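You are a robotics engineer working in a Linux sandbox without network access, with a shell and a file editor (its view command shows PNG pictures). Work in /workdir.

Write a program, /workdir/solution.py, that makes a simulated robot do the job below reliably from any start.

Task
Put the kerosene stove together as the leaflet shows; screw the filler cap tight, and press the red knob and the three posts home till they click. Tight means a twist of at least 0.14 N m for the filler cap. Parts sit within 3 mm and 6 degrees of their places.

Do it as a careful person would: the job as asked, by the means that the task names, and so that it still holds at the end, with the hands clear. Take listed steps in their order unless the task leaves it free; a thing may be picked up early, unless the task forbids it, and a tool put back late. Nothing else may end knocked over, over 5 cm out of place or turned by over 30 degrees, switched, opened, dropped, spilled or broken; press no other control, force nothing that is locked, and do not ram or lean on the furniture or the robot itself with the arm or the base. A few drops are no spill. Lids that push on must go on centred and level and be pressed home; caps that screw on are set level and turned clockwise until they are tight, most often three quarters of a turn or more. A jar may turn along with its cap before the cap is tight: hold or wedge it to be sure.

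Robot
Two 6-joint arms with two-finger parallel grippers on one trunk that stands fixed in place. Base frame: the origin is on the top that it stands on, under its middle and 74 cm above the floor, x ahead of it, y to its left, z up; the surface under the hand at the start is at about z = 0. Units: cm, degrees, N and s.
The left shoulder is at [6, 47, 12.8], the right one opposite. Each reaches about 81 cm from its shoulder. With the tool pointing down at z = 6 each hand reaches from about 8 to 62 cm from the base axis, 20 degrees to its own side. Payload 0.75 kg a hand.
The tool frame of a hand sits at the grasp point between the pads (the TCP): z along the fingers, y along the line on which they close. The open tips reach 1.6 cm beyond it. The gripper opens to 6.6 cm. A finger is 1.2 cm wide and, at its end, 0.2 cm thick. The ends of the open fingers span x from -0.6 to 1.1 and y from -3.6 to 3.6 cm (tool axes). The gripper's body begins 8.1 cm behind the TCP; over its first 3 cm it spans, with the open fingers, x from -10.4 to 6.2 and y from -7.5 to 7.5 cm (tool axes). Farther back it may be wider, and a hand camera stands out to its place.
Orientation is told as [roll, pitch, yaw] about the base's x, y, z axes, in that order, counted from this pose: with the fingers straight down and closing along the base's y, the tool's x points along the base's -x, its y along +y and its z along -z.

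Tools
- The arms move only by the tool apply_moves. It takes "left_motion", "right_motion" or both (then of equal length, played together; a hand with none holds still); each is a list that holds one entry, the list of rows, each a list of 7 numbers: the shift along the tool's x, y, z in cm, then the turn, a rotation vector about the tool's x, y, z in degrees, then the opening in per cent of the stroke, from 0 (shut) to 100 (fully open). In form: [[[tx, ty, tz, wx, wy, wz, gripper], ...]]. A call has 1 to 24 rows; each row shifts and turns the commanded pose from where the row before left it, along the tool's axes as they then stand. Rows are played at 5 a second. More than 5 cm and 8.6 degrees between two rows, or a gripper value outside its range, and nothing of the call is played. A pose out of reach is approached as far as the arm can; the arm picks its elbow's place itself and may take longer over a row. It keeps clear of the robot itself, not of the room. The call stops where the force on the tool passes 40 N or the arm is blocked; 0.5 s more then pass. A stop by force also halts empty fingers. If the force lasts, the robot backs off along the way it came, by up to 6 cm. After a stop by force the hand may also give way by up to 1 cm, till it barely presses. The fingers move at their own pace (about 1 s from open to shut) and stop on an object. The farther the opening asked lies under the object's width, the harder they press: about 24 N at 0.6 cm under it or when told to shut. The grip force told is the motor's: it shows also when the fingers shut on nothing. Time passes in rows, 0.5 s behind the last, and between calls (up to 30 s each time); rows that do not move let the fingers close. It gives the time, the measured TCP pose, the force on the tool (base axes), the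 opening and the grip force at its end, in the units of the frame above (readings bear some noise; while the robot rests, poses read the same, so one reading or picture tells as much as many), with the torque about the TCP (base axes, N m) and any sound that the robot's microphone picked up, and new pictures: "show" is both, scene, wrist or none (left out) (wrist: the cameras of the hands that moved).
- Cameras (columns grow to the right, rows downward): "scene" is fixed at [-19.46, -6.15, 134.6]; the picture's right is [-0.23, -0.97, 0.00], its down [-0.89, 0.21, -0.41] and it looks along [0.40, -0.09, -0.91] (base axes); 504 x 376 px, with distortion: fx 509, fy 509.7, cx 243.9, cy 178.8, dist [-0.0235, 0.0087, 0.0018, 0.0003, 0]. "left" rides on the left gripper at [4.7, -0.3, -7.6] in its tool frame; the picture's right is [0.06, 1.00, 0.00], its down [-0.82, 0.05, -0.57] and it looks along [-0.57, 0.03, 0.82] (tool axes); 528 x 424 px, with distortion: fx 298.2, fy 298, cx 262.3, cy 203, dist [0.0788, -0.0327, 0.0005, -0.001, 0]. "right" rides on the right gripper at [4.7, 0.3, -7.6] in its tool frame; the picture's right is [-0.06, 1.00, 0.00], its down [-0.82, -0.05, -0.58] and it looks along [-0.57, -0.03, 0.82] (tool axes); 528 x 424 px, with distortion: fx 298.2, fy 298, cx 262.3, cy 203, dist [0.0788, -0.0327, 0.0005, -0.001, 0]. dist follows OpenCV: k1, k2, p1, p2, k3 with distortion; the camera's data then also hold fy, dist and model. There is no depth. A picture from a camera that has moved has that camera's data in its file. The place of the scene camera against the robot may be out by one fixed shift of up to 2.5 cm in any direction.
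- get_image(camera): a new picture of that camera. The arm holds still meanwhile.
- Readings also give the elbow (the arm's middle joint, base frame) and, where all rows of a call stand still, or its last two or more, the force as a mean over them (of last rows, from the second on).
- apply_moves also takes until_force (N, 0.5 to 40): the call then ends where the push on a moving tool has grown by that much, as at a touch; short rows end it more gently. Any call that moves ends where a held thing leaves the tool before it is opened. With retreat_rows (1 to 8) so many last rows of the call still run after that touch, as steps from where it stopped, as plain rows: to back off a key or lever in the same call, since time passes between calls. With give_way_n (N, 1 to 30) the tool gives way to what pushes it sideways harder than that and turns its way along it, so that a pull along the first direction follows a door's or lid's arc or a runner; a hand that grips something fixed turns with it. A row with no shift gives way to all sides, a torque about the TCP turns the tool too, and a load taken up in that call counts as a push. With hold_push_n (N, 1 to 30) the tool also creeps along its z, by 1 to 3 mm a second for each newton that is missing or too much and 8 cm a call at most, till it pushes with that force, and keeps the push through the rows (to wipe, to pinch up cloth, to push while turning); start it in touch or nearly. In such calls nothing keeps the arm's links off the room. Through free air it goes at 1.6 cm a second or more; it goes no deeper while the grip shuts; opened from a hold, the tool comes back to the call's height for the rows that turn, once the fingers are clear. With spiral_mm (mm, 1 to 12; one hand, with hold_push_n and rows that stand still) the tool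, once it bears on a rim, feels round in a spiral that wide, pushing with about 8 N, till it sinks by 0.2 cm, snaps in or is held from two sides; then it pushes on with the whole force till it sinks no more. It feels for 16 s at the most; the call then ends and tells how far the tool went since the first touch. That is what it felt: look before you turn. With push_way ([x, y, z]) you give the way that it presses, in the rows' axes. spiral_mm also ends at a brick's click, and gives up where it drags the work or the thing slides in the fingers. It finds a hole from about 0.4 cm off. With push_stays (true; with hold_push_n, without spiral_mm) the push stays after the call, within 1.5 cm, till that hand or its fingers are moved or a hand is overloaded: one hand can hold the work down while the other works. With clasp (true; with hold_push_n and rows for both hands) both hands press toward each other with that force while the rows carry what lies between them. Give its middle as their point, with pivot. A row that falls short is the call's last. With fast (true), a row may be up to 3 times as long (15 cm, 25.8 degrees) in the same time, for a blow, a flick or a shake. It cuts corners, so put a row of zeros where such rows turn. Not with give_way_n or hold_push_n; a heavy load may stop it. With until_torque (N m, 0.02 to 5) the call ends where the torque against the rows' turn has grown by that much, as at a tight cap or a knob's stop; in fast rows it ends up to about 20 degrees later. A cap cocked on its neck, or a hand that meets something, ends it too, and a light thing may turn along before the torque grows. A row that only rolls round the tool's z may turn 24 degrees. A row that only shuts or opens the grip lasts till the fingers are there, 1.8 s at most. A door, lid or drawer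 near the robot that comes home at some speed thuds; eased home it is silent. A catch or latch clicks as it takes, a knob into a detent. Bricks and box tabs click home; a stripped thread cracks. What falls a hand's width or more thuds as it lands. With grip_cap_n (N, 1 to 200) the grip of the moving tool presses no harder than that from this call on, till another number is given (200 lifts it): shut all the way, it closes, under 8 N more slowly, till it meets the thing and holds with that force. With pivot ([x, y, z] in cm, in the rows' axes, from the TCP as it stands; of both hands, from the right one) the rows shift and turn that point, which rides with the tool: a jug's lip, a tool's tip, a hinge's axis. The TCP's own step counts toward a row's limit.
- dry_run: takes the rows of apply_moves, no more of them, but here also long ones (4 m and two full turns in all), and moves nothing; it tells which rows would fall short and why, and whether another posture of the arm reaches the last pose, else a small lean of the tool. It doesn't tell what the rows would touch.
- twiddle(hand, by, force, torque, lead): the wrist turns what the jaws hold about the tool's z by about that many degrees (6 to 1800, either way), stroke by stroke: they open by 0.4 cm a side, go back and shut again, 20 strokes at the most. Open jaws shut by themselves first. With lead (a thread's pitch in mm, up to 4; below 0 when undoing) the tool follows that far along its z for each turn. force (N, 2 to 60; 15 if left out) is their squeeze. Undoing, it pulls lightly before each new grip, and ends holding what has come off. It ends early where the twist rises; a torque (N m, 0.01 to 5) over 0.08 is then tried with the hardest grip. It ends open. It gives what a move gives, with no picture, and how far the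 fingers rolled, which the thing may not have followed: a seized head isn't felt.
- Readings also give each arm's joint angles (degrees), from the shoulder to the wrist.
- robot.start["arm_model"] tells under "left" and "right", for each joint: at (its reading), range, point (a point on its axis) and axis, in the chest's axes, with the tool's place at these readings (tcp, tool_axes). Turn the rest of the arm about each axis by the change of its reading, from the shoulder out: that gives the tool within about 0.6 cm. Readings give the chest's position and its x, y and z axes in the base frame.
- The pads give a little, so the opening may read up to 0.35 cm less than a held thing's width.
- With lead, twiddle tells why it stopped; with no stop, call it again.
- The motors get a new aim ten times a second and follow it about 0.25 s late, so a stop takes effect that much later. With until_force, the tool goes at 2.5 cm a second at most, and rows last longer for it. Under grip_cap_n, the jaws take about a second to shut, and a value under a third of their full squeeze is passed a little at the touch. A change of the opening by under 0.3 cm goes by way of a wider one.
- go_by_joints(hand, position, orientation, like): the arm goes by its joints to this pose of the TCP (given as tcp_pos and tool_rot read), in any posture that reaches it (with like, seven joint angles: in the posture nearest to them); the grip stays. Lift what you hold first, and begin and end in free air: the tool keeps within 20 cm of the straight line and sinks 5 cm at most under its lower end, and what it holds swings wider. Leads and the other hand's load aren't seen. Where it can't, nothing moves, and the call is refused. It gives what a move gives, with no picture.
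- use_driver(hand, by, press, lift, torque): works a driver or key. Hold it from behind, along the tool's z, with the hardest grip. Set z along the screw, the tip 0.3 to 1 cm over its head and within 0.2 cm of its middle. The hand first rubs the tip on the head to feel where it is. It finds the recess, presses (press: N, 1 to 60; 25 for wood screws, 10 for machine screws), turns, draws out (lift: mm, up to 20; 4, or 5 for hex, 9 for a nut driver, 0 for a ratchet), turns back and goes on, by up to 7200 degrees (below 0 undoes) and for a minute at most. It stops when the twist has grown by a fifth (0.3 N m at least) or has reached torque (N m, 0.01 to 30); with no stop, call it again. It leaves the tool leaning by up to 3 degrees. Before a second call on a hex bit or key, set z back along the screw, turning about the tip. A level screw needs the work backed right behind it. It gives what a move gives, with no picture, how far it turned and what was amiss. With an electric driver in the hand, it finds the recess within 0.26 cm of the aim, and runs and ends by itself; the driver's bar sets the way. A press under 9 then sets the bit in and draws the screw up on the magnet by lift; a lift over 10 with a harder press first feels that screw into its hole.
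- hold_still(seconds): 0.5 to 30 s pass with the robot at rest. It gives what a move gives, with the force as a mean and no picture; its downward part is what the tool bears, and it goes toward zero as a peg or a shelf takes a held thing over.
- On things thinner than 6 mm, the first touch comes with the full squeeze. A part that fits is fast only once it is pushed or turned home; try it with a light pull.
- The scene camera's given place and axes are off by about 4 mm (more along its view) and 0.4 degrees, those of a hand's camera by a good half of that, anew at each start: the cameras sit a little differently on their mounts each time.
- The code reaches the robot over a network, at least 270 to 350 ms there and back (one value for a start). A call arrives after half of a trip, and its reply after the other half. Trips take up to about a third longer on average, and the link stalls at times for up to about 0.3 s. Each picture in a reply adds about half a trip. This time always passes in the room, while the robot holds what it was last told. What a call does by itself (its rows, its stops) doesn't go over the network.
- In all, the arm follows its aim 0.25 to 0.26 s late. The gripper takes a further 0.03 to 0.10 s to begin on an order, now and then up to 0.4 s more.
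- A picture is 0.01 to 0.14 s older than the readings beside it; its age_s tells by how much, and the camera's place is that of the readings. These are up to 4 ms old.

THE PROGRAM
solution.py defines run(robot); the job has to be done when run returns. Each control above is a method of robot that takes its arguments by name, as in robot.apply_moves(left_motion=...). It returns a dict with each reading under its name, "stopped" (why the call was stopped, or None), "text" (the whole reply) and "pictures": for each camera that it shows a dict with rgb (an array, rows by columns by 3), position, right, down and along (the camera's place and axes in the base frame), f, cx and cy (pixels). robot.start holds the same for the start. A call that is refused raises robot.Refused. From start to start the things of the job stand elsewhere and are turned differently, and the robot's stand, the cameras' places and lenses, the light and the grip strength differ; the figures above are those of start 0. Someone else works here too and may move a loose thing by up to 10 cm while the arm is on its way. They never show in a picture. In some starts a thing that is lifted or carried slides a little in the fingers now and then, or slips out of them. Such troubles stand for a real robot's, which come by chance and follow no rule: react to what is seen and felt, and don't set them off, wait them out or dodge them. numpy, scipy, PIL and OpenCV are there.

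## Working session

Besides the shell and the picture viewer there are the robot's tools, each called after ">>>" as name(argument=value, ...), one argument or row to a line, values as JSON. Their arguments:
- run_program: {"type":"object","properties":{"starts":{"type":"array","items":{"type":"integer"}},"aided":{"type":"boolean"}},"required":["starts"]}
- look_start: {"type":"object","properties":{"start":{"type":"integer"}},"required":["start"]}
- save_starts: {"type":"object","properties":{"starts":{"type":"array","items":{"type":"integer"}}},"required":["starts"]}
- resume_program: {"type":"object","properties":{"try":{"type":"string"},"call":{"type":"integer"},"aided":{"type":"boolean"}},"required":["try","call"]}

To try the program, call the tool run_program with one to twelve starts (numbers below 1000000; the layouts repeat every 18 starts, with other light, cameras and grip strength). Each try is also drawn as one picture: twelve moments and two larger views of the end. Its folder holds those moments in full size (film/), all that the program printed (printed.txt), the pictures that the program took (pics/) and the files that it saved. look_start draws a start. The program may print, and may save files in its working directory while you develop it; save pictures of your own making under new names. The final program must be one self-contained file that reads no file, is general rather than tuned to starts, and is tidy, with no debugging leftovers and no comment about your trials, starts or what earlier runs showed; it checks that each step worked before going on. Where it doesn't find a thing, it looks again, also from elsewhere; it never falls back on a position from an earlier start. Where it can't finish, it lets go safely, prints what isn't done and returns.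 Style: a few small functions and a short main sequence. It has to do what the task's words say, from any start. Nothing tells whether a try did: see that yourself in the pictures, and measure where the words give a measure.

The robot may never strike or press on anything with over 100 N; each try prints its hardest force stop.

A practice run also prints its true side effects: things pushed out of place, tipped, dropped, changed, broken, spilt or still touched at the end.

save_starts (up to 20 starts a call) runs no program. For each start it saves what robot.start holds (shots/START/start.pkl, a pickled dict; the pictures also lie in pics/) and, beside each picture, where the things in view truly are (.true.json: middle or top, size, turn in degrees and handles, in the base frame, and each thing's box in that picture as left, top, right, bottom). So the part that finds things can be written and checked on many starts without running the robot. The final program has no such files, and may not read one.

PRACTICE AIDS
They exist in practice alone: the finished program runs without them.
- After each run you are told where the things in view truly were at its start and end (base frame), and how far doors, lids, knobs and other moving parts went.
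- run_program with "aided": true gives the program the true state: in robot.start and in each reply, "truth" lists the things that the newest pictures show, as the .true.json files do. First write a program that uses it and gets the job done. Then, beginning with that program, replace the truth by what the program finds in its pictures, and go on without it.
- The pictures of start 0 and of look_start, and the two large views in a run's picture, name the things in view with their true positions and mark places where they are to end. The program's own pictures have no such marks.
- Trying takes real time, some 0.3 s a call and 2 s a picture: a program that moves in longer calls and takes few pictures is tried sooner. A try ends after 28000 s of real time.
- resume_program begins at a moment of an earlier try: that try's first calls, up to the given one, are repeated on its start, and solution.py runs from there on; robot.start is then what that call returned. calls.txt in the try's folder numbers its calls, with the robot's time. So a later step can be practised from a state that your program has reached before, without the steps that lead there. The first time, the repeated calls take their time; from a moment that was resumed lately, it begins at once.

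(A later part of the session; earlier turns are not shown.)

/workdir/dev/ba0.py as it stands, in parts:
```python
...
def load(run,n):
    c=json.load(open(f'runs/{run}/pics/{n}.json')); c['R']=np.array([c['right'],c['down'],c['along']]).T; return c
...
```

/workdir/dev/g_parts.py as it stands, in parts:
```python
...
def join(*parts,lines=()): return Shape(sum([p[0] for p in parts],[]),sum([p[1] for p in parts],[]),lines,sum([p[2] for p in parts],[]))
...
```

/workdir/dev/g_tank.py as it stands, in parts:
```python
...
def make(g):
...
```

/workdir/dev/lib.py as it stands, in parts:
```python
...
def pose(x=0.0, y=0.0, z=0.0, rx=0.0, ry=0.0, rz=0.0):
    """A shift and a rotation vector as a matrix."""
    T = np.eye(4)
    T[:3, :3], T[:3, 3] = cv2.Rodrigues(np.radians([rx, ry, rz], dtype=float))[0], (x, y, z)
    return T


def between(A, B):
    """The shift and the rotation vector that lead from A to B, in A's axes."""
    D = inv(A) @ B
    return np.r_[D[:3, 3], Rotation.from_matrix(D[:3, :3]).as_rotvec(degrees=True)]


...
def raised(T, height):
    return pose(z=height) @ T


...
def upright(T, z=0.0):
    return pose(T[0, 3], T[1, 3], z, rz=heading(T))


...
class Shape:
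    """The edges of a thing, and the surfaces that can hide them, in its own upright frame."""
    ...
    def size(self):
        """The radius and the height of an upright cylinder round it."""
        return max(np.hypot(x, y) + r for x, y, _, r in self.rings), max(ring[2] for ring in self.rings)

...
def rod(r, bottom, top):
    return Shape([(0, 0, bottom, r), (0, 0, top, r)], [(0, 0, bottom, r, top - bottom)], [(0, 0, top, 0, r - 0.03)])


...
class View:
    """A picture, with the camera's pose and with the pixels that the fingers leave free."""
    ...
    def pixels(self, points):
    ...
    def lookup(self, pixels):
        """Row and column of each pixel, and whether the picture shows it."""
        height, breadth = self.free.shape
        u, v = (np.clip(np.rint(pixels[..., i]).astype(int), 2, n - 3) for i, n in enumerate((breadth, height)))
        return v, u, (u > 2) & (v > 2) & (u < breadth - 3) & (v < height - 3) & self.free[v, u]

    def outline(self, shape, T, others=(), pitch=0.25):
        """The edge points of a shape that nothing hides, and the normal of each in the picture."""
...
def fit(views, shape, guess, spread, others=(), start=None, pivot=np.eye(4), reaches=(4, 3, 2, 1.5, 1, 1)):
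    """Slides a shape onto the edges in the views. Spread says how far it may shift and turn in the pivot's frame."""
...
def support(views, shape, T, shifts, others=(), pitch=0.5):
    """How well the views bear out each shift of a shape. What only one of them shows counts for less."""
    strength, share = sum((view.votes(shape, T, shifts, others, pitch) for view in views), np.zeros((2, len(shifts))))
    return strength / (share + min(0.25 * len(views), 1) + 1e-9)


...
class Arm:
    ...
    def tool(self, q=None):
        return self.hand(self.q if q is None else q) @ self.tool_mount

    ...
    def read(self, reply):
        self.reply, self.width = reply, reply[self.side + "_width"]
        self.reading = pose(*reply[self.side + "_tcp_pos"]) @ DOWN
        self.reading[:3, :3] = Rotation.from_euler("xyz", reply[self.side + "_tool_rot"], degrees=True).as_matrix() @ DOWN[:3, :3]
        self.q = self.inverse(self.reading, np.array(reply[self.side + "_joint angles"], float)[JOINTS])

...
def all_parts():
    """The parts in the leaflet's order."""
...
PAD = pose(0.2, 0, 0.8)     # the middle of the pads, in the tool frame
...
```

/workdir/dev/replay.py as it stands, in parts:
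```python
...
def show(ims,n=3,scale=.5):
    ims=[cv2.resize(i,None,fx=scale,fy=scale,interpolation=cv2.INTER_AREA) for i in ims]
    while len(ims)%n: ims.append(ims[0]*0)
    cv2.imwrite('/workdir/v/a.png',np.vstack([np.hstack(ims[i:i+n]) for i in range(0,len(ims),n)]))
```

```bash
cd /workdir && cat > dev/cal_held.py <<'EOF'
import sys; sys.path.insert(0,'/workdir/dev')
from replay import *
from scipy.optimize import minimize
H=pickle.load(open('/tmp/held.pkl','rb'))
def view(o,bare=True):
    v=View(o['pic']); v.pose=o['pose']
    if not bare: v.free=np.unpackbits(o['free']).reshape(v.free.shape).astype(bool)
    return v
def prior(o):
    # the tool's move on closing came before the pads touched
    return o['T0']
def rounded(r,bottom,top,edge,foot):
    return Shape([(0,0,bottom+foot,r-foot),(0,0,top-edge,r-edge)],[(0,0,bottom,r-edge-.02,top-bottom-edge)],[(0,0,top-edge,0,r-edge-.03)])
def run(name,shape,sel,spread=(.08,.05,.08,1,1.5,1),bare=True):
    res=[]
    for o,v in sel:
        P=o['tool']@PAD; T0=prior(o); pivot=inv(T0)@P
        f=fit([v],shape,T0,np.array(spread),pivot=pivot,reaches=(4,3,2,1.5,1,1))
        res.append([f.score,f.points,*between(P,f.pose@pivot)])
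    return np.array(res)
def select(name,n=40,bare=True):
    s=[o for o in H if o['name']==name and o['clean']]; s=s[::max(1,len(s)//n)]
    return [(o,view(o,bare)) for o in s]
if __name__=='__main__':
  for p in {p.name:p for p in all_parts()}.values():
    for bare in (False,True) if p.name in('knob','cap','tube','post','narrow sleeve') else (False,):
        sel=select(p.name,30,bare)
        for sp in ((.08,.05,.08,1,1.5,1),(.3,.05,.3,1,6,1)):
            r=run(p.name,p.shape,sel,sp); print(f'{p.name:14}',int(bare),sp[0],len(r),np.median(r,0),r.std(0)[[0,2,3,4,6]])
EOF
python3 dev/cal_held.py
```

```text
knob           0 0.08 37 [ 0.47 31.   -0.01  0.    0.   -0.    0.06  0.  ] [0.08 0.04 0.   0.01 0.19]
knob           0 0.3 37 [ 0.63 31.   -0.06 -0.    0.11  0.01  1.01 -0.  ] [0.05 0.06 0.   0.06 1.27]
knob           1 0.08 37 [ 0.48 63.   -0.02 -0.    0.    0.02  0.05 -0.  ] [0.04 0.04 0.01 0.01 0.2 ]
knob           1 0.3 37 [ 0.55 63.   -0.07 -0.    0.11  0.01  1.05 -0.  ] [0.05 0.06 0.01 0.06 1.01]
cap            0 0.08 39 [ 0.49 33.   -0.01  0.    0.01  0.    0.06 -0.  ] [0.09 0.03 0.01 0.02 0.21]
cap            0 0.3 39 [ 0.62 34.   -0.04 -0.    0.09  0.01 -0.16 -0.  ] [0.07 0.05 0.   0.06 0.66]
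cap            1 0.08 39 [ 0.53 65.   -0.01 -0.    0.01  0.01  0.04 -0.  ] [0.05 0.03 0.01 0.02 0.22]
cap            1 0.3 39 [ 0.57 65.   -0.02  0.    0.07  0.04 -0.26 -0.01] [0.03 0.04 0.01 0.05 0.72]
tube           0 0.08 36 [ 0.45 37.   -0.01 -0.   -0.    0.06 -0.07 -0.01] [0.07 0.02 0.01 0.01 0.18]
tube           0 0.3 36 [ 0.52 37.5  -0.01 -0.    0.01  0.05 -0.66 -0.01] [0.06 0.05 0.01 0.04 0.97]
tube           1 0.08 36 [ 0.52 77.   -0.01 -0.   -0.    0.04 -0.05 -0.01] [0.05 0.03 0.01 0.01 0.2 ]
tube           1 0.3 36 [ 0.55 76.5  -0.   -0.   -0.01  0.07 -0.97 -0.01] [0.04 0.04 0.01 0.04 1.11]
plate          0 0.08 6 [  0.38 342.5    0.01  -0.    -0.04   0.03   0.28   0.05] [0.02 0.04 0.01 0.02 1.2 ]
plate          0 0.3 6 [  0.38 341.     0.    -0.    -0.05   0.     0.02   0.13] [0.02 0.04 0.01 0.01 1.44]
shield         0 0.08 27 [ 0.46 52.    0.    0.    0.01 -0.56  0.08  0.13] [0.08 0.02 0.01 0.01 0.34]
shield         0 0.3 27 [ 0.52 52.    0.01  0.01 -0.02 -0.58  0.18  0.06] [0.13 0.06 0.01 0.09 0.77]
wide sleeve    0 0.08 27 [  0.56 114.     0.01   0.01   0.     0.     0.51  -0.1 ] [0.13 0.04 0.01 0.02 0.36]
wide sleeve    0 0.3 27 [  0.51 113.     0.02   0.01  -0.05  -0.21   0.61   0.05] [0.09 0.06 0.02 0.17 0.51]
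narrow sleeve  0 0.08 21 [  0.64 166.    -0.01  -0.     0.     0.13  -0.08  -0.03] [0.1  0.03 0.   0.04 0.45]
narrow sleeve  0 0.3 21 [  0.65 166.     0.    -0.01  -0.01   0.14  -0.11  -0.03] [0.09 0.03 0.   0.07 0.57]
narrow sleeve  1 0.08 21 [  0.65 207.    -0.01  -0.01  -0.02   0.11  -0.04  -0.02] [0.08 0.04 0.   0.06 0.34]
narrow sleeve  1 0.3 21 [  0.66 207.    -0.01  -0.01  -0.02   0.11  -0.03  -0.02] [0.08 0.04 0.   0.09 0.37]
spreader       0 0.08 21 [ 0.5  90.   -0.02 -0.01 -0.02  0.03 -0.18 -0.01] [0.05 0.01 0.   0.01 0.27]
spreader       0 0.3 21 [ 0.56 90.   -0.01 -0.01 -0.03  0.03 -0.49 -0.01] [0.05 0.02 0.01 0.04 0.9 ]
post           0 0.08 44 [ 0.59 98.5  -0.01  0.   -0.    0.06 -0.39 -0.02] [0.07 0.02 0.01 0.02 0.44]
post           0 0.3 44 [ 0.6  98.   -0.03  0.    0.02  0.07 -0.56 -0.02] [0.07 0.05 0.01 0.05 0.61]
post           1 0.08 44 [  0.57 130.    -0.02   0.    -0.     0.07  -0.36  -0.02] [0.07 0.02 0.01 0.01 0.43]
post           1 0.3 44 [  0.59 130.    -0.05   0.     0.03   0.09  -0.39  -0.01] [0.06 0.04 0.01 0.05 0.62]
ring           0 0.08 14 [  0.57 139.    -0.02   0.02  -0.02  -0.37  -0.48  -0.18] [0.04 0.02 0.   0.02 0.22]
ring           0 0.3 14 [  0.58 139.    -0.01   0.02  -0.04  -0.35  -0.56  -0.23] [0.03 0.03 0.   0.04 0.22]
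```

```bash
cd /workdir && cat > /tmp/t7.py <<'EOF'
import sys; sys.path.insert(0,'/workdir/dev')
from cal_held import *
W=(.3,.05,.3,1,6,1)
def scan(name,make,x,steps,rounds=2):
    sel=select(name,16)
    def f(x):
        r=run(name,make(*x),sel,W); m=np.median(r,0); return r[:,0].mean()-.5*(m[2]**2+m[4]**2)/.1*.3,r
    x=list(x); best,r=f(x)
    for _ in range(rounds):
        for i,s in enumerate(steps):
            for d in (s,-s):
                while True:
                    y=list(x); y[i]=round(y[i]+d,3); v,q=f(y)
                    if v>best: best,x,r=v,y,q
                    else: break
    print(name,x,np.median(r,0),r.std(0)[[0,2,4,6]],flush=True)
scan('knob',lambda r,b,t:rod(r,b,t),(1.28,.05,1.95),(.02,.04,.04))
scan('knob',lambda r,b,t,rb,rt:Shape([(0,0,b,rb),(0,0,t,rt)],[(0,0,b,min(rb,rt),t-b)],[(0,0,t,0,rt-.03)]),(1.28,.05,1.95,1.28,1.25),(0.5,.04,.04,.02,.02))
scan('cap',lambda r,b,t:rod(r,b,t),(1.38,.05,1.8),(.02,.04,.04))
scan('tube',lambda r,b,t,w,u:rod(r,b,t)+rod(w,t,u),(.58,0,4.2,.5,5.),(.01,.04,.04,.02,.04))
scan('tube',lambda r,b,t,w,u,c,h:rod(r,b,t)+Shape([(0,0,u,w),(0,0,h,c)],[(0,0,t,w,u-t)],[(0,0,u,0,w-.03)]),(.58,0,4.2,.5,4.85,.3,5.1),(.01,.04,.04,.02,.04,.03,.04))
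EOF
time python3 /tmp/t7.py
```

```text
knob [1.28, 0.05, 1.95] [ 0.59 62.    0.01 -0.   -0.04  0.04  0.92 -0.  ] [0.05 0.07 0.05 1.61]
knob [1.28, 0.05, 1.95, 1.28, 1.29] [ 0.58 62.   -0.   -0.   -0.01  0.04  1.27 -0.  ] [0.04 0.07 0.05 1.73]
cap [1.38, 0.13, 1.8] [ 0.58 62.    0.04  0.   -0.05  0.04  0.59 -0.  ] [0.05 0.05 0.09 0.91]
tube [0.59, -0.04, 4.36, 0.5, 5.0] [ 0.58 76.    0.01 -0.    0.03  0.06 -1.62 -0.02] [0.06 0.04 0.05 0.92]
tube [0.59, 0.08, 4.32, 0.5, 4.89, 0.3, 5.1] [ 0.6  80.   -0.02 -0.   -0.    0.12  0.06 -0.01] [0.07 0.05 0.04 1.41]
real	0m18.679s
user	0m18.677s
sys	0m0.168s
```

```bash
cd /workdir && cat > /tmp/t8.py <<'EOF'
import sys; sys.path.insert(0,'/workdir/dev')
from cal_held import *
shapes={p.name:p.shape for p in all_parts()}
shapes.update(knob=rod(1.29,.03,1.97),cap=rod(1.385,.05,1.8),tube=rod(.59,.06,4.32)+rod(.5,4.32,4.89)+Shape([(0,0,5.1,.3)]))
def measure(v,shape,guess,tool,others,spread,pen):
    pad=tool@PAD; pivot=inv(guess)@pad; best=None
    for drop,swing in product((0,.35,.7,-.35),(0,-7,7)):
        f=fit([v],shape,guess,spread,others,raised(pad@pose(ry=swing)@inv(pad)@guess,-drop),pivot,reaches=(5,4,3,2,1.5,1,1))
        m=f.score-pen*norm(between(pad,f.pose@pivot)/spread)
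        if best is None or m>best[0]: best=m,f
    return best[1]
names=sys.argv[1].split(',')
for name in names:
    sel=select(name,20,name in('knob','cap','tube','post','narrow sleeve'))
    for spread,pen in (((.25,.05,.35,1,6,1.5),.03),((.15,.05,.25,1,4,1.5),.03),((.15,.05,.25,1,4,1.5),.06)):
        line=f'{name:8.8} {spread[0]} {pen}'
        for drop,swing in ((0,0),(.5,0),(.9,0),(.3,8),(-.2,-12)):
            E=[]
            for o,v in sel:
                pad=o['tool']@PAD; T0=o['T0']; g=inv(raised(pad@pose(ry=swing)@inv(pad),-drop))@T0
                f=measure(v,shapes[name],g,o['tool'],(),np.array(spread),pen)
                H_=upright(o['tool']); d=(f.pose-T0)[:3,3]@H_[:3,:3]; E.append([np.hypot(*d[:2]),abs(d[2]),norm(between(T0,f.pose)[3:5])])
            E=np.array(E); line+=' | %.2f %.2f %.1f bad %d'%(*np.median(E,0),((E[:,0]>.25)|(E[:,1]>.35)|(E[:,2]>4)).sum())
        print(line,'/',len(sel),flush=True)
EOF
(python3 /tmp/t8.py knob,cap,tube,post,spreader > /tmp/o1 &  python3 /tmp/t8.py "shield,wide sleeve,narrow sleeve,ring,plate" > /tmp/o2; wait); cat /tmp/o1 /tmp/o2
```

```text
knob     0.25 0.03 | 0.05 0.05 1.2 bad 0 | 0.02 0.04 0.8 bad 0 | 0.13 0.41 1.5 bad 25 | 0.05 0.05 2.5 bad 7 | 0.05 0.09 4.4 bad 19 / 37
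knob     0.15 0.03 | 0.04 0.04 0.9 bad 0 | 0.07 0.20 0.9 bad 8 | 0.14 0.67 1.9 bad 37 | 0.06 0.10 6.7 bad 35 | 0.15 0.07 10.0 bad 37 / 37
knob     0.15 0.06 | 0.04 0.04 0.9 bad 0 | 0.07 0.23 0.8 bad 12 | 0.06 0.80 1.0 bad 37 | 0.06 0.10 6.8 bad 35 | 0.15 0.07 10.0 bad 37 / 37
cap      0.25 0.03 | 0.03 0.04 0.5 bad 0 | 0.05 0.09 0.5 bad 0 | 0.15 0.40 1.6 bad 27 | 0.06 0.06 3.2 bad 16 | 0.07 0.09 5.0 bad 30 / 39
cap      0.15 0.03 | 0.03 0.03 0.4 bad 0 | 0.09 0.24 0.8 bad 3 | 0.09 0.70 2.8 bad 39 | 0.04 0.08 7.4 bad 38 | 0.18 0.05 9.8 bad 39 / 39
cap      0.15 0.06 | 0.03 0.03 0.4 bad 0 | 0.09 0.24 0.8 bad 3 | 0.08 0.79 1.2 bad 39 | 0.04 0.08 7.4 bad 38 | 0.18 0.05 9.9 bad 39 / 39
tube     0.25 0.03 | 0.04 0.08 0.6 bad 0 | 0.04 0.14 0.6 bad 2 | 0.10 0.31 1.3 bad 11 | 0.05 0.16 0.8 bad 5 | 0.36 0.08 6.1 bad 17 / 23
tube     0.15 0.03 | 0.04 0.08 0.6 bad 0 | 0.04 0.16 0.8 bad 2 | 0.09 0.50 3.5 bad 19 | 0.39 0.29 7.2 bad 23 | 0.67 0.08 10.8 bad 23 / 23
tube     0.15 0.06 | 0.04 0.08 0.6 bad 0 | 0.04 0.19 0.6 bad 4 | 0.06 0.71 1.4 bad 20 | 0.39 0.29 7.2 bad 23 | 0.70 0.08 11.2 bad 23 / 23
post     0.25 0.03 | 0.22 0.07 0.8 bad 7 | 0.18 0.17 1.3 bad 4 | 0.09 0.71 0.9 bad 18 | 0.24 0.12 1.4 bad 10 | 0.34 0.18 2.4 bad 17 / 22
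post     0.15 0.03 | 0.21 0.05 1.0 bad 7 | 0.17 0.20 1.0 bad 6 | 0.07 0.85 0.7 bad 22 | 0.32 0.16 2.0 bad 15 | 1.40 0.09 7.5 bad 21 / 22
post     0.15 0.06 | 0.22 0.05 0.9 bad 6 | 0.12 0.41 0.6 bad 16 | 0.07 0.87 0.6 bad 22 | 0.45 0.17 2.7 bad 16 | 1.60 0.09 8.5 bad 21 / 22
spreader 0.25 0.03 | 0.04 0.06 1.8 bad 0 | 0.04 0.19 3.2 bad 6 | 0.04 0.28 2.8 bad 8 | 0.10 0.21 4.3 bad 12 | 0.04 0.06 3.3 bad 9 / 21
spreader 0.15 0.03 | 0.03 0.05 1.6 bad 0 | 0.03 0.22 1.9 bad 1 | 0.06 0.54 1.7 bad 18 | 0.12 0.26 6.4 bad 21 | 0.17 0.13 9.4 bad 21 / 21
spreader 0.15 0.06 | 0.03 0.04 1.1 bad 0 | 0.03 0.26 1.9 bad 1 | 0.04 0.66 1.0 bad 21 | 0.12 0.26 6.4 bad 21 | 0.17 0.13 9.7 bad 21 / 21
shield   0.25 0.03 | 0.14 0.12 1.0 bad 1 | 0.25 0.10 1.4 bad 15 | 0.43 0.48 1.4 bad 21 | 0.18 0.10 1.2 bad 1 | 0.21 0.19 2.4 bad 8 / 27
shield   0.15 0.03 | 0.14 0.15 0.9 bad 0 | 0.26 0.12 1.6 bad 16 | 0.35 0.55 1.5 bad 26 | 0.20 0.08 1.5 bad 5 | 0.95 0.23 7.8 bad 25 / 27
shield   0.15 0.06 | 0.13 0.15 0.9 bad 0 | 0.26 0.12 1.6 bad 16 | 0.32 0.56 2.0 bad 26 | 0.20 0.08 1.5 bad 5 | 1.06 0.17 10.7 bad 27 / 27
wide sle 0.25 0.03 | 0.16 0.16 1.1 bad 9 | 0.11 0.11 1.1 bad 6 | 0.16 0.41 1.2 bad 21 | 0.13 0.15 1.3 bad 7 | 0.52 0.19 3.6 bad 24 / 27
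wide sle 0.15 0.03 | 0.18 0.16 1.0 bad 10 | 0.15 0.17 1.3 bad 9 | 0.17 0.47 1.1 bad 24 | 0.15 0.09 1.6 bad 7 | 0.56 0.21 4.0 bad 24 / 27
wide sle 0.15 0.06 | 0.16 0.15 1.0 bad 9 | 0.15 0.21 1.1 bad 10 | 0.17 0.62 1.0 bad 26 | 0.18 0.11 1.6 bad 10 | 0.57 0.22 4.2 bad 25 / 27
narrow s 0.25 0.03 | 0.06 0.09 0.3 bad 2 | 0.06 0.08 0.3 bad 2 | 0.06 0.15 0.4 bad 1 | 0.06 0.08 0.3 bad 2 | 0.31 0.08 3.3 bad 12 / 21
narrow s 0.15 0.03 | 0.06 0.09 0.3 bad 2 | 0.06 0.08 0.3 bad 2 | 0.06 0.21 0.4 bad 2 | 0.06 0.08 0.3 bad 2 | 0.42 0.12 3.9 bad 14 / 21
narrow s 0.15 0.06 | 0.06 0.09 0.3 bad 2 | 0.06 0.08 0.3 bad 2 | 0.06 0.21 0.4 bad 7 | 0.06 0.08 0.3 bad 2 | 0.42 0.14 4.0 bad 14 / 21
ring     0.25 0.03 | 0.03 0.06 0.7 bad 0 | 0.03 0.09 0.5 bad 0 | 0.12 0.25 0.4 bad 1 | 0.03 0.07 0.7 bad 0 | 0.04 0.04 1.7 bad 3 / 14
ring     0.15 0.03 | 0.03 0.06 0.7 bad 0 | 0.04 0.10 0.5 bad 0 | 0.15 0.30 0.4 bad 4 | 0.03 0.07 0.7 bad 0 | 0.04 0.07 3.3 bad 6 / 14
ring     0.15 0.06 | 0.03 0.06 0.8 bad 0 | 0.04 0.10 0.5 bad 0 | 0.15 0.30 0.4 bad 4 | 0.03 0.07 0.7 bad 0 | 0.28 0.07 10.6 bad 10 / 14
plate    0.25 0.03 | 0.02 0.09 1.1 bad 0 | 0.02 0.14 0.7 bad 0 | 0.02 0.19 0.7 bad 0 | 0.02 0.09 1.1 bad 0 | 0.13 0.16 6.0 bad 5 / 6
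plate    0.15 0.03 | 0.02 0.09 1.1 bad 0 | 0.02 0.13 0.7 bad 0 | 0.01 0.22 0.6 bad 2 | 0.02 0.09 1.1 bad 0 | 0.17 0.28 6.1 bad 6 / 6
plate    0.15 0.06 | 0.02 0.09 1.1 bad 0 | 0.01 0.17 0.8 bad 2 | 0.01 0.52 0.6 bad 3 | 0.08 0.24 4.6 bad 3 | 0.34 0.19 11.3 bad 6 / 6
```

```bash
cd /workdir && python3 - <<'EOF'
s=open('/tmp/t8.py').read()
a=s.index('def measure'); b=s.index('names=')
s=s[:a]+'''def measure(v,shape,guess,tool,others,spread,pen):
    pad=tool@PAD; pivot=inv(guess)@pad
    kept=fit([v],shape,guess,spread,others,pivot=pivot,reaches=(6,4,3,2,1.5,1,1))
    fits=[fit([v],shape,guess,(.5,.05,1,1,15,1.5),others,raised(pad@pose(ry=swing)@inv(pad)@guess,-drop),pivot) for drop,swing in product((0,.3,.6,.9,-.3),(0,-5,5,-11,11))]
    slid=max(fits,key=lambda f:f.score-.02*norm(between(pad,f.pose@pivot)/(.3,1,.6,9,8,9)))
    return slid if slid.score>kept.score+pen else kept
'''+s[b:].replace("(((.25,.05,.35,1,6,1.5),.03),((.15,.05,.25,1,4,1.5),.03),((.15,.05,.25,1,4,1.5),.06))","(((.15,.05,.2,1,3,1.5),.05),((.15,.05,.2,1,3,1.5),.1))").replace('select(name,20','select(name,12')
open('/tmp/t8.py','w').write(s)
EOF
time (python3 /tmp/t8.py knob,cap,tube,post,spreader > /tmp/o1 &  python3 /tmp/t8.py "shield,wide sleeve,narrow sleeve,ring,plate" > /tmp/o2; wait); cat /tmp/o1 /tmp/o2
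```

```text
knob     0.15 0.05 | 0.04 0.03 0.8 bad 0 | 0.05 0.05 1.3 bad 0 | 0.05 0.05 1.3 bad 0 | 0.05 0.05 1.3 bad 0 | 0.05 0.07 1.4 bad 2 / 13
knob     0.15 0.1 | 0.04 0.03 0.7 bad 0 | 0.05 0.05 1.3 bad 0 | 0.05 0.05 1.3 bad 0 | 0.04 0.05 1.4 bad 1 | 0.05 0.07 1.4 bad 2 / 13
cap      0.15 0.05 | 0.04 0.02 0.2 bad 0 | 0.04 0.04 0.4 bad 0 | 0.05 0.07 0.7 bad 2 | 0.04 0.05 0.6 bad 0 | 0.04 0.08 1.2 bad 5 / 13
cap      0.15 0.1 | 0.04 0.02 0.2 bad 0 | 0.04 0.04 0.4 bad 0 | 0.05 0.07 0.7 bad 2 | 0.03 0.12 1.2 bad 5 | 0.04 0.08 1.2 bad 5 / 13
tube     0.15 0.05 | 0.02 0.07 0.5 bad 0 | 0.03 0.12 0.4 bad 0 | 0.03 0.14 0.4 bad 0 | 0.03 0.12 0.4 bad 1 | 0.03 0.09 0.6 bad 0 / 13
tube     0.15 0.1 | 0.02 0.07 0.5 bad 0 | 0.03 0.12 0.4 bad 0 | 0.03 0.14 0.4 bad 0 | 0.04 0.20 0.4 bad 4 | 0.03 0.09 0.6 bad 0 / 13
post     0.15 0.05 | 0.19 0.05 0.9 bad 3 | 0.22 0.08 0.9 bad 5 | 0.21 0.07 0.8 bad 3 | 0.23 0.09 0.7 bad 4 | 0.12 0.13 0.8 bad 3 / 15
post     0.15 0.1 | 0.19 0.03 0.8 bad 2 | 0.08 0.46 0.4 bad 13 | 0.16 0.18 0.8 bad 9 | 0.31 0.20 1.4 bad 9 | 0.12 0.13 0.8 bad 3 / 15
spreader 0.15 0.05 | 0.04 0.04 1.1 bad 2 | 0.05 0.17 3.3 bad 9 | 0.05 0.18 3.3 bad 9 | 0.06 0.20 3.4 bad 10 | 0.04 0.05 1.7 bad 4 / 21
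spreader 0.15 0.1 | 0.03 0.04 0.4 bad 0 | 0.04 0.17 1.7 bad 9 | 0.05 0.18 3.3 bad 9 | 0.12 0.27 6.6 bad 13 | 0.04 0.05 1.7 bad 4 / 21
shield   0.15 0.05 | 0.17 0.07 1.3 bad 2 | 0.16 0.17 1.2 bad 4 | 0.14 0.17 1.3 bad 5 | 0.15 0.13 1.3 bad 5 | 0.17 0.08 1.2 bad 3 / 14
shield   0.15 0.1 | 0.17 0.06 1.2 bad 1 | 0.16 0.18 1.2 bad 5 | 0.14 0.17 1.3 bad 5 | 0.15 0.13 1.3 bad 5 | 0.17 0.08 1.2 bad 3 / 14
wide sle 0.15 0.05 | 0.17 0.15 1.0 bad 5 | 0.17 0.21 1.1 bad 5 | 0.13 0.25 0.8 bad 6 | 0.18 0.14 1.6 bad 7 | 0.19 0.16 1.0 bad 7 / 14
wide sle 0.15 0.1 | 0.14 0.14 0.8 bad 4 | 0.17 0.21 1.1 bad 5 | 0.13 0.25 0.8 bad 6 | 0.23 0.18 1.6 bad 8 | 0.19 0.16 1.0 bad 7 / 14
narrow s 0.15 0.05 | 0.06 0.09 0.3 bad 2 | 0.06 0.09 0.3 bad 2 | 0.05 0.08 0.3 bad 0 | 0.06 0.07 0.3 bad 3 | 0.06 0.10 0.3 bad 2 / 21
narrow s 0.15 0.1 | 0.06 0.09 0.3 bad 2 | 0.06 0.09 0.3 bad 2 | 0.05 0.08 0.3 bad 1 | 0.06 0.07 0.3 bad 3 | 0.06 0.10 0.3 bad 2 / 21
ring     0.15 0.05 | 0.03 0.06 0.8 bad 0 | 0.03 0.06 0.7 bad 0 | 0.03 0.06 0.6 bad 0 | 0.03 0.06 0.8 bad 0 | 0.04 0.06 0.6 bad 0 / 14
ring     0.15 0.1 | 0.03 0.06 0.8 bad 0 | 0.03 0.06 0.7 bad 0 | 0.03 0.06 0.6 bad 0 | 0.03 0.06 0.8 bad 0 | 0.04 0.06 0.6 bad 0 / 14
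plate    0.15 0.05 | 0.02 0.06 1.4 bad 0 | 0.03 0.12 0.4 bad 0 | 0.02 0.11 1.1 bad 0 | 0.10 0.06 1.4 bad 0 | 0.03 0.09 1.6 bad 1 / 6
plate    0.15 0.1 | 0.02 0.06 1.4 bad 0 | 0.08 0.36 1.3 bad 4 | 0.02 0.11 1.1 bad 0 | 0.11 0.31 8.6 bad 5 | 0.08 0.10 1.7 bad 2 / 6
real	3m21.769s
user	6m20.927s
sys	0m0.701s
```

```bash
cd /workdir && cat > /tmp/t9.py <<'EOF'
import sys; sys.path.insert(0,'/workdir/dev')
from cal_held import *
shapes={p.name:p.shape for p in all_parts()}
ims=[]
for name,k in (('spreader',3),('spreader',14),('wide sleeve',4),('shield',10),('plate',2),('wide sleeve',20)):
    o,v=select(name,40,False)[k]
    f=fit([v],shapes[name],o['T0'],(.15,.05,.2,1,3,1.5),pivot=inv(o['T0'])@o['tool']@PAD)
    im=(255*(v.rgb[...,::-1]/255.)**.7).astype(np.uint8); im=cv2.resize(im,None,fx=4,fy=4,interpolation=cv2.INTER_CUBIC)
    uv=v.pixels(v.outline(shapes[name],f.pose)[0]); uv=uv[v.lookup(uv)[2]]
    for u,w in uv: cv2.circle(im,(int((u+.5)*4),int((w+.5)*4)),3,(0,0,255),-1)
    im=im[::-1,::-1]
    ims.append(im[560:1500,550:1550] if name=='spreader' else cv2.resize(im[300:1696,300:1800] if name=='plate' else im[500:1696,500:1780],(1000,940),interpolation=cv2.INTER_AREA))
show(ims,3,.6)
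EOF
python3 /tmp/t9.py
```

```text
(no output)
```

View /workdir/v/a.png

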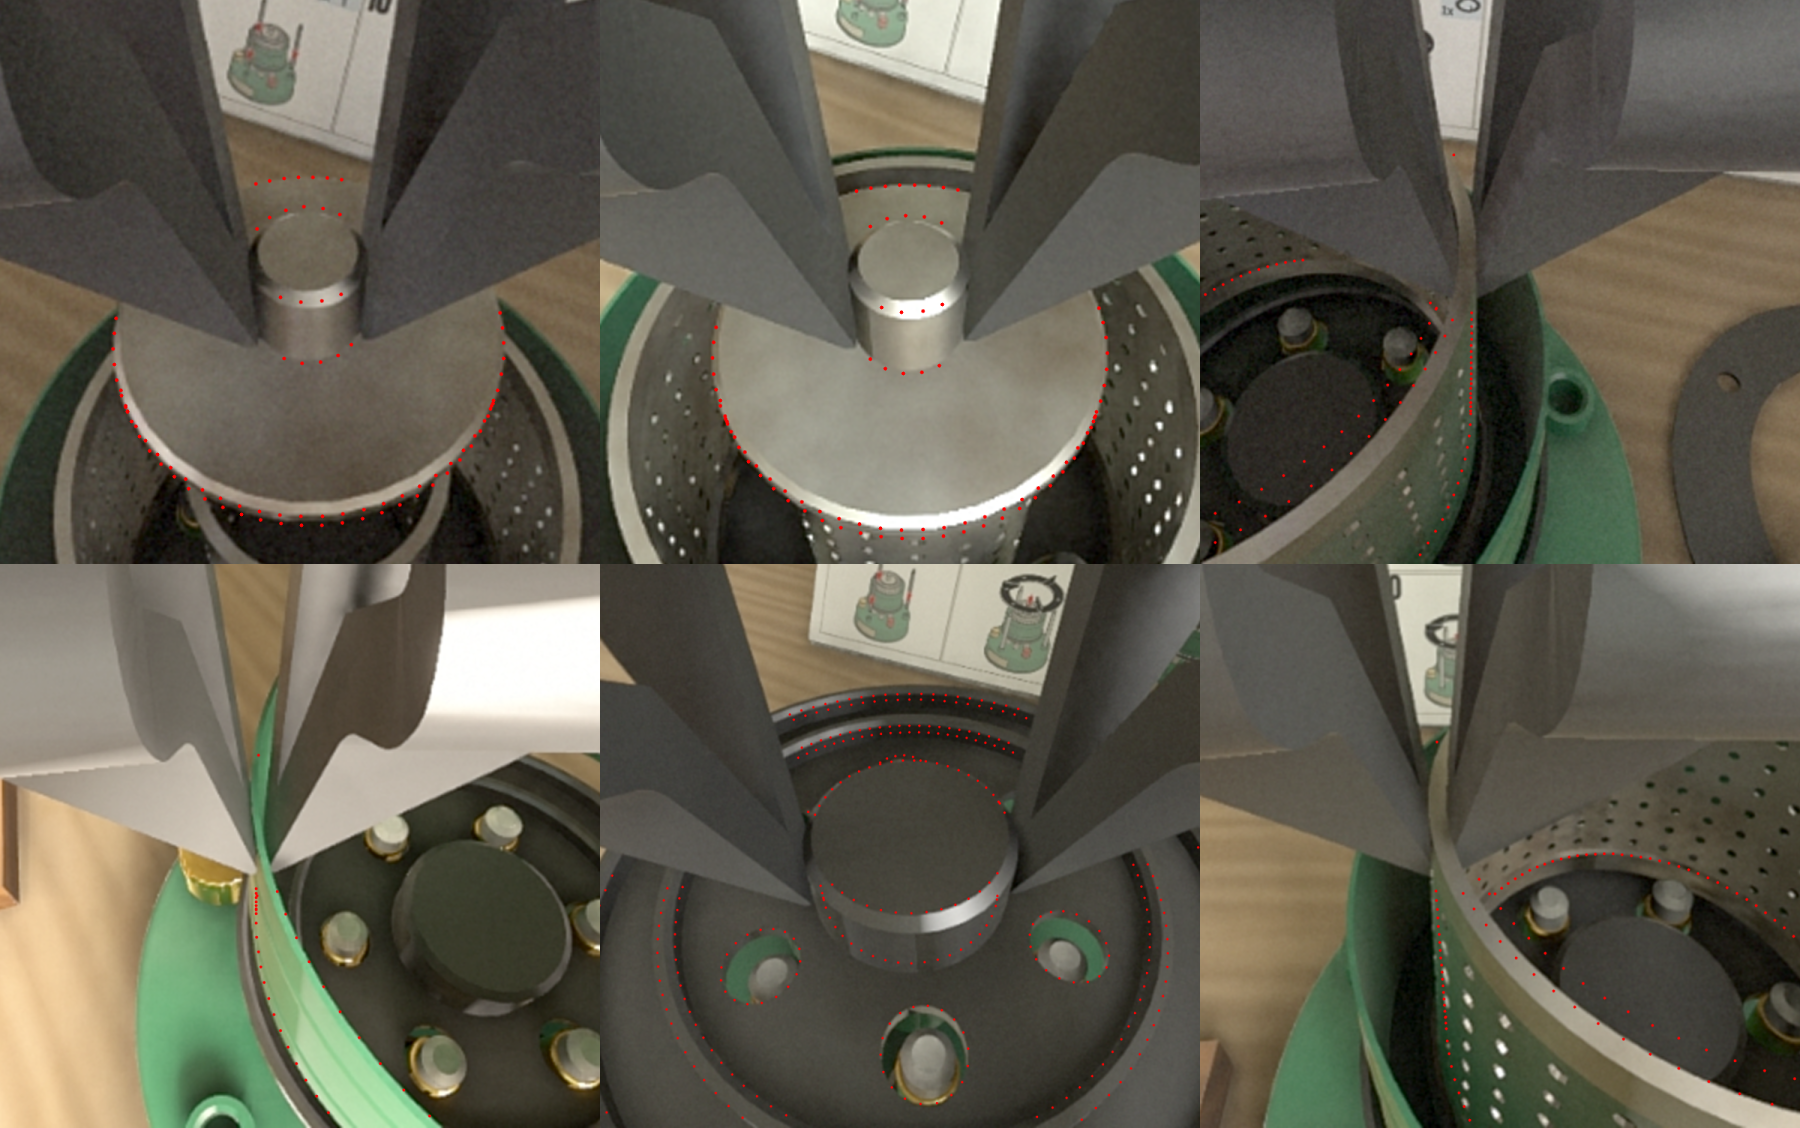

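```bash
cd /workdir && cat > /tmp/t8.py <<'EOF'
import sys; sys.path.insert(0,'/workdir/dev')
from cal_held import *
shapes={p.name:p.shape for p in all_parts()}
shapes.update(knob=rod(1.29,.03,1.97),cap=rod(1.385,.05,1.8),tube=rod(.59,.0,4.3)+rod(.5,4.3,4.87)+Shape([(0,0,5.08,.3)]))
SL=np.array([(0,0,-d) for d in np.arange(-.4,1.25,.1)])
def measure(v,shape,guess,tool,others,off,pen=.05):
    pad=upright(tool@PAD,(tool@PAD)[2,3]); pivot=inv(guess)@pad; yaw=6 if off else 1.5
    kept=fit([v],shape,guess,(.15,.05,.2,1,3,1.5),others,pivot=pivot,reaches=(6,4,3,2,1.5,1,1))
    starts=[]
    for swing,turn in product(range(-16,17,2),range(-8,9,2) if off else (0,)):
        T=pad@pose(ry=swing,rz=turn)@inv(pad)@guess; s=support([v],shape,T,SL,others,.25)
        starts.append((s.max(),pose(*SL[np.argmax(s)])@T))
    starts.sort(key=lambda s:-s[0])
    fits=[fit([v],shape,guess,(.3,.05,1,1,15,yaw),others,T,pivot) for _,T in starts[:8]]
    slid=max(fits,key=lambda f:f.score-.02*norm(between(pad,f.pose@pivot)/(.3,1,.6,9,8,9)))
    return slid if slid.score>kept.score+pen else kept
if __name__=='__main__':
  import time
  for name in sys.argv[1].split(','):
    sel=select(name,12,name in('knob','cap','tube','post','narrow sleeve')); off=name in('shield','wide sleeve','ring')
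    line=f'{name:8.8}'; t=time.time(); ref={}
    for drop,swing in ((0,0),(.5,0),(.9,0),(.3,8),(-.2,-12)):
        E=[]
        for k,(o,v) in enumerate(sel):
            pad=o['tool']@PAD; T0=o['T0']; g=inv(raised(pad@pose(ry=swing)@inv(pad),-drop))@T0
            f=measure(v,shapes[name],g,o['tool'],(),off)
            if k not in ref:
                ref[k]=f.pose; U=upright(pad,pad[2,3])
                if off: print('   ',o['run'],o['call'],round(f.score,2),between(U,f.pose@inv(T0)@U))
            else: T0=ref[k]
            d=(f.pose-T0)[:3,3]; E.append([np.hypot(*d[:2]),abs(d[2]),norm(between(T0,f.pose)[3:5])])
        E=np.array(E); line+=' | %.2f %.2f %.1f bad %d'%(*np.median(E,0),((E[:,0]>.2)|(E[:,1]>.3)|(E[:,2]>3.5)).sum())
    print(line,'/',len(sel),'%.2fs'%((time.time()-t)/5/len(sel)),flush=True)
EOF
time (python3 /tmp/t8.py knob,cap,tube,post,spreader,plate,"narrow sleeve" > /tmp/o1 &  python3 /tmp/t8.py "shield,wide sleeve,ring" > /tmp/o2; wait); cat /tmp/o1 /tmp/o2
```

```text
knob     | 0.04 0.03 0.7 bad 0 | 0.00 0.01 0.2 bad 0 | 0.00 0.01 0.2 bad 0 | 0.00 0.01 0.2 bad 0 | 0.00 0.02 0.2 bad 2 / 13 0.10s
cap      | 0.03 0.02 0.2 bad 0 | 0.01 0.01 0.3 bad 2 | 0.01 0.03 0.5 bad 3 | 0.01 0.03 0.4 bad 2 | 0.02 0.03 1.1 bad 4 / 13 0.10s
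tube     | 0.04 0.08 0.3 bad 0 | 0.02 0.04 0.3 bad 0 | 0.02 0.04 0.3 bad 0 | 0.02 0.02 0.2 bad 0 | 0.02 0.02 0.2 bad 0 / 13 0.12s
post     | 0.21 0.04 0.9 bad 8 | 0.01 0.03 0.2 bad 3 | 0.01 0.04 0.2 bad 2 | 0.02 0.05 0.1 bad 3 | 0.03 0.06 0.3 bad 2 / 15 0.15s
spreader | 0.03 0.05 0.8 bad 2 | 0.05 0.10 3.5 bad 11 | 0.04 0.08 3.2 bad 9 | 0.08 0.18 4.1 bad 13 | 0.01 0.01 0.3 bad 4 / 21 0.14s
plate    | 0.02 0.06 1.4 bad 0 | 0.01 0.01 0.5 bad 0 | 0.01 0.01 0.5 bad 0 | 0.02 0.02 1.0 bad 0 | 0.01 0.02 0.6 bad 0 / 6 0.24s
narrow s | 0.06 0.09 0.3 bad 2 | 0.00 0.00 0.0 bad 0 | 0.00 0.00 0.0 bad 0 | 0.00 0.00 0.0 bad 0 | 0.00 0.00 0.0 bad 0 / 21 0.15s
    010_start30 327 0.46 [ 0.05 -0.   -0.09 -0.64 -0.48 -0.5 ]
    010_start30 331 0.6 [ 0.04 -0.03  0.16 -1.21 -0.81 -1.75]
    010_start33 337 0.59 [-0.06 -0.01 -0.97 -0.84 -2.64  2.64]
    012_start36 353 0.72 [ 0.2  -0.05 -0.81 -0.56 15.88 -8.38]
    012_start36 357 0.66 [-0.03 -0.02  0.19 -0.66 -0.23  0.46]
    012_start43 376 0.58 [-0.03  0.    0.02 -0.68 -1.56  0.35]
    013_start44 460 0.37 [-0.05 -0.01 -0.04 -0.75 -0.48  0.48]
    013_start44 464 0.55 [-0.08 -0.03 -0.65 -1.27 -1.45  2.91]
    013_start46 348 0.48 [-0.02  0.   -0.08 -1.06 -0.42  0.24]
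    013_start47 374 0.6 [ 0.   -0.03 -0.05 -1.12 -1.07 -0.01]
    013_start47 378 0.61 [ 0.2  -0.03 -0.61 -0.34  6.13 -8.52]
    013_start48 358 0.52 [ 0.02 -0.01 -0.09 -0.77 -0.36 -0.13]
    013_start49 678 0.59 [-0.03 -0.    0.02 -0.54 -0.11  0.32]
    013_start49 682 0.72 [-0.05 -0.03 -0.06 -1.06 -0.25  1.06]
shield   | 0.14 0.16 1.3 bad 5 | 0.26 0.36 1.0 bad 10 | 0.24 0.19 1.9 bad 8 | 0.09 0.13 0.6 bad 5 | 0.26 0.29 2.7 bad 8 / 14 0.25s
    010_start30 350 0.64 [-0.08 -0.02 -0.08  0.17 -0.61  0.63]
    010_start30 354 0.62 [-0.08 -0.02 -0.08  0.15 -0.7   0.62]
    010_start33 360 0.74 [ 0.1   0.02 -0.33  0.91  0.19  2.32]
    012_start36 376 0.74 [-0.03  0.02 -0.25 -0.46  0.4   0.25]
    012_start36 380 0.68 [-0.02  0.02 -0.33 -0.23  0.35  0.95]
    012_start43 399 0.66 [-0.05 -0.    0.   -0.52 -0.58  0.38]
    013_start44 481 0.68 [ 0.01 -0.01 -0.03 -1.2  -0.57 -0.66]
    013_start44 485 0.59 [ 0.05 -0.01 -0.03 -0.82 -0.75 -0.46]
    013_start46 367 0.67 [ 0.04  0.01 -0.33 -1.03  0.12 -1.4 ]
    013_start47 394 0.62 [ 0.06 -0.02 -0.08 -1.23 -1.47 -2.37]
    013_start47 398 0.61 [ 0.07 -0.03  0.03 -0.77 -1.62 -3.23]
    013_start48 381 0.56 [ 0.05 -0.01 -0.08 -0.29 -0.68 -0.35]
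    013_start49 701 0.66 [ 0.05 -0.01 -0.05 -1.1  -0.89 -1.86]
    013_start49 705 0.61 [ 0.07  0.   -0.1  -1.15 -1.57 -1.81]
wide sle | 0.19 0.13 1.0 bad 7 | 0.03 0.05 0.2 bad 4 | 0.05 0.05 0.2 bad 5 | 0.05 0.05 0.3 bad 4 | 0.01 0.01 0.1 bad 2 / 14 0.30s
    010_start30 505 0.58 [-0.01 -0.02 -0.03 -0.4   0.7   0.22]
    010_start30 507 0.6 [ 0.01 -0.02 -0.03 -0.46  0.67  0.01]
    013_start44 655 0.5 [ 0.01 -0.03  0.05 -0.43  0.82  0.56]
    013_start44 657 0.52 [ 0.   -0.02  0.04 -0.43  0.76  0.5 ]
    013_start44 659 0.52 [ 0.01 -0.02  0.05 -0.44  0.75  0.51]
    013_start46 546 0.61 [-0.01 -0.02  0.04 -0.15  0.3   0.27]
    013_start46 548 0.57 [-0.02 -0.02  0.03 -0.15  0.33  0.27]
    013_start46 550 0.58 [-0.01 -0.02  0.04 -0.09  0.3   0.28]
    013_start48 516 0.61 [-0.   -0.02  0.02 -0.38  0.82 -0.03]
    013_start48 518 0.59 [-0.01 -0.02  0.02 -0.36  0.82 -0.  ]
    013_start48 520 0.6 [-0.01 -0.01  0.02 -0.35  0.86  0.05]
    013_start49 881 0.59 [-0.05 -0.02  0.06 -0.03  0.35  0.29]
    013_start49 883 0.58 [-0.05 -0.02  0.06 -0.04  0.34  0.28]
    013_start49 885 0.56 [-0.06 -0.02  0.06 -0.05  0.34  0.29]
ring     | 0.03 0.06 0.8 bad 0 | 0.00 0.00 0.0 bad 0 | 0.00 0.00 0.0 bad 0 | 0.00 0.00 0.0 bad 0 | 0.00 0.00 0.0 bad 0 / 14 0.39s
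real	1m11.175s
user	2m9.687s
sys	0m1.114s
```

```bash
cd /workdir && cat > /tmp/t10.py <<'EOF'
import sys; sys.path.insert(0,'/workdir/dev')
from cal_held import *
from collections import defaultdict
D=defaultdict(list)
for o in H:
    if o['clean'] and o['truth']: D[o['run']].append(o)
for r,os_ in D.items():
    print(r,' '.join((' |'+o['name'][:2]+' ' if o['first'] else '')+'%d'%round(10*(o['T0'][2,3]+o['truth']['size'][2]*0+ (lambda p:p.shape.size()[1]/2)([p for p in all_parts() if p.name==o['name']][0])-o['truth']['centre'][2])) for o in os_))
EOF
python3 /tmp/t10.py
```

```text
010_start30  |ca -1 -1 -1  |tu 0 0 0  |tu -1 -1 -1  |tu 0 0 0  |tu -1 0 0  |tu 0 0 -1  |tu 1 1 1  |pl -1 0 -1  |sh 1 1 1  |wi 0 -1 0  |na 0 1 0  |sp -1 0 0  |po 0 0 0  |po 0 0 0  |po 0 -1 0  |ri -11 -10
010_start33  |tu -1 -2 -2  |tu -3 -2 -2  |tu -1 -1 -1  |tu -1 -1 -1  |tu -1 -1 -1  |tu 0 1 1  |pl 0 0 0  |sh 0 0 0  |wi 1 1 1  |na 0 1 0  |sp 0 0 -1
012_start36  |kn -1 -1 0  |ca 0 0 0  |tu -1 -1 -2  |tu -3 -3 -4  |tu -2 -1 -2  |tu -1 -1 -1  |tu -2 -2 -2  |tu 0 0 0  |sh 0 0 0  |wi 0 0 0  |na -1 -1 -1  |sp -2 -1 -1
012_start38  |ca 0 1 1
012_start43  |tu -2 -2 -2  |tu -2 -2 -2  |tu -1 -2 -2  |tu -3 -2 -2  |tu -1 -2 -1  |tu -4 -4 -4  |sh 0 1 1  |wi -2 -1 -2
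013_start44  |tu 1 1 0  |tu 1 2 2  |tu 1 1 1  |tu 2 2 2  |tu 2 2 2  |tu 4 4 3  |sh -1 0 -1  |wi 0 0 0  |na 1 1 1  |sp -1 -1 0  |po 1 0 1  |po 0 1 1  |po 2 2 2  |ri -12 -13 -12
013_start45  |tu -2 -3 -2  |tu -2 -2 -2  |tu -2 -2 -2  |tu -4 -3 -3  |tu -2 -2 -3 -2
013_start46  |tu -1 -1 -1  |tu -1 -1 -1  |tu 0 0 0  |tu 0 0 0  |tu -1 -1 -1  |tu -1 0 0  |sh 1 2 2  |wi 0 1 1  |na 0 5 5  |sp -1 -1 0  |po -2 -2 -2  |po -2 -2 -2  |po -1 -1 -1  |ri -11 -10 -10
013_start47  |tu -1 0 -1  |tu -2 -1 -2  |tu -1 -1 -1  |tu -2 -2 -2  |tu -2 -1 -2  |tu -3 -3 -3  |sh 2 3 2  |wi 2 2 2
013_start48  |kn 0 -1 0  |ca 0 0 0  |tu 0 0 0  |tu -1 0 0  |tu 0 0 -1  |tu 0 -1 0  |tu -1 0 0  |tu 1 0 0  |sh 0 1 1  |wi 0 0 0  |na 0 0 0  |sp 0 -1 0  |po -1 0 -1  |po 0 -1 0  |po 0 0 0  |ri -10 -11 -11
013_start49  |ca 0 0 0  |tu -2 -1 -1  |tu -2 -1 -1  |tu -2 -2 -2  |tu -1 0 -1  |tu -1 -1 -2  |tu 0 0 -1  |sh 0 0 0  |wi 1 1 1  |na -2 -1 -2  |sp 0 0 0 -1 -1  |po -1 -1 -1  |po -1 0 -1  |ri -10 -11 -11
```

```bash
cd /workdir && cat > /tmp/t9.py <<'EOF'
import sys; sys.path.insert(0,'/workdir/dev')
from cal_held import *
shapes={p.name:p.shape for p in all_parts()}
ims=[]
for name,run,call in (('shield','010_start33',337),('shield','012_start36',353),('shield','013_start44',464),('shield','013_start47',378),('wide sleeve','013_start46',367),('wide sleeve','012_start36',380)):
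    o=[o for o in H if o['run']==run and o['call']==call][0]; v=view(o,False)
    im=(255*(v.rgb[...,::-1]/255.)**.7).astype(np.uint8); im=cv2.resize(im,None,fx=2,fy=2,interpolation=cv2.INTER_CUBIC)
    uv=v.pixels(v.outline(shapes[name],o['T0'])[0]); uv=uv[v.lookup(uv)[2]]
    for u,w in uv: cv2.circle(im,(int((u+.5)*2),int((w+.5)*2)),2,(0,0,255),-1)
    ims.append(im[::-1,::-1][250:])
show(ims,2,.85)
EOF
python3 /tmp/t9.py
```

```text
(no output)
```

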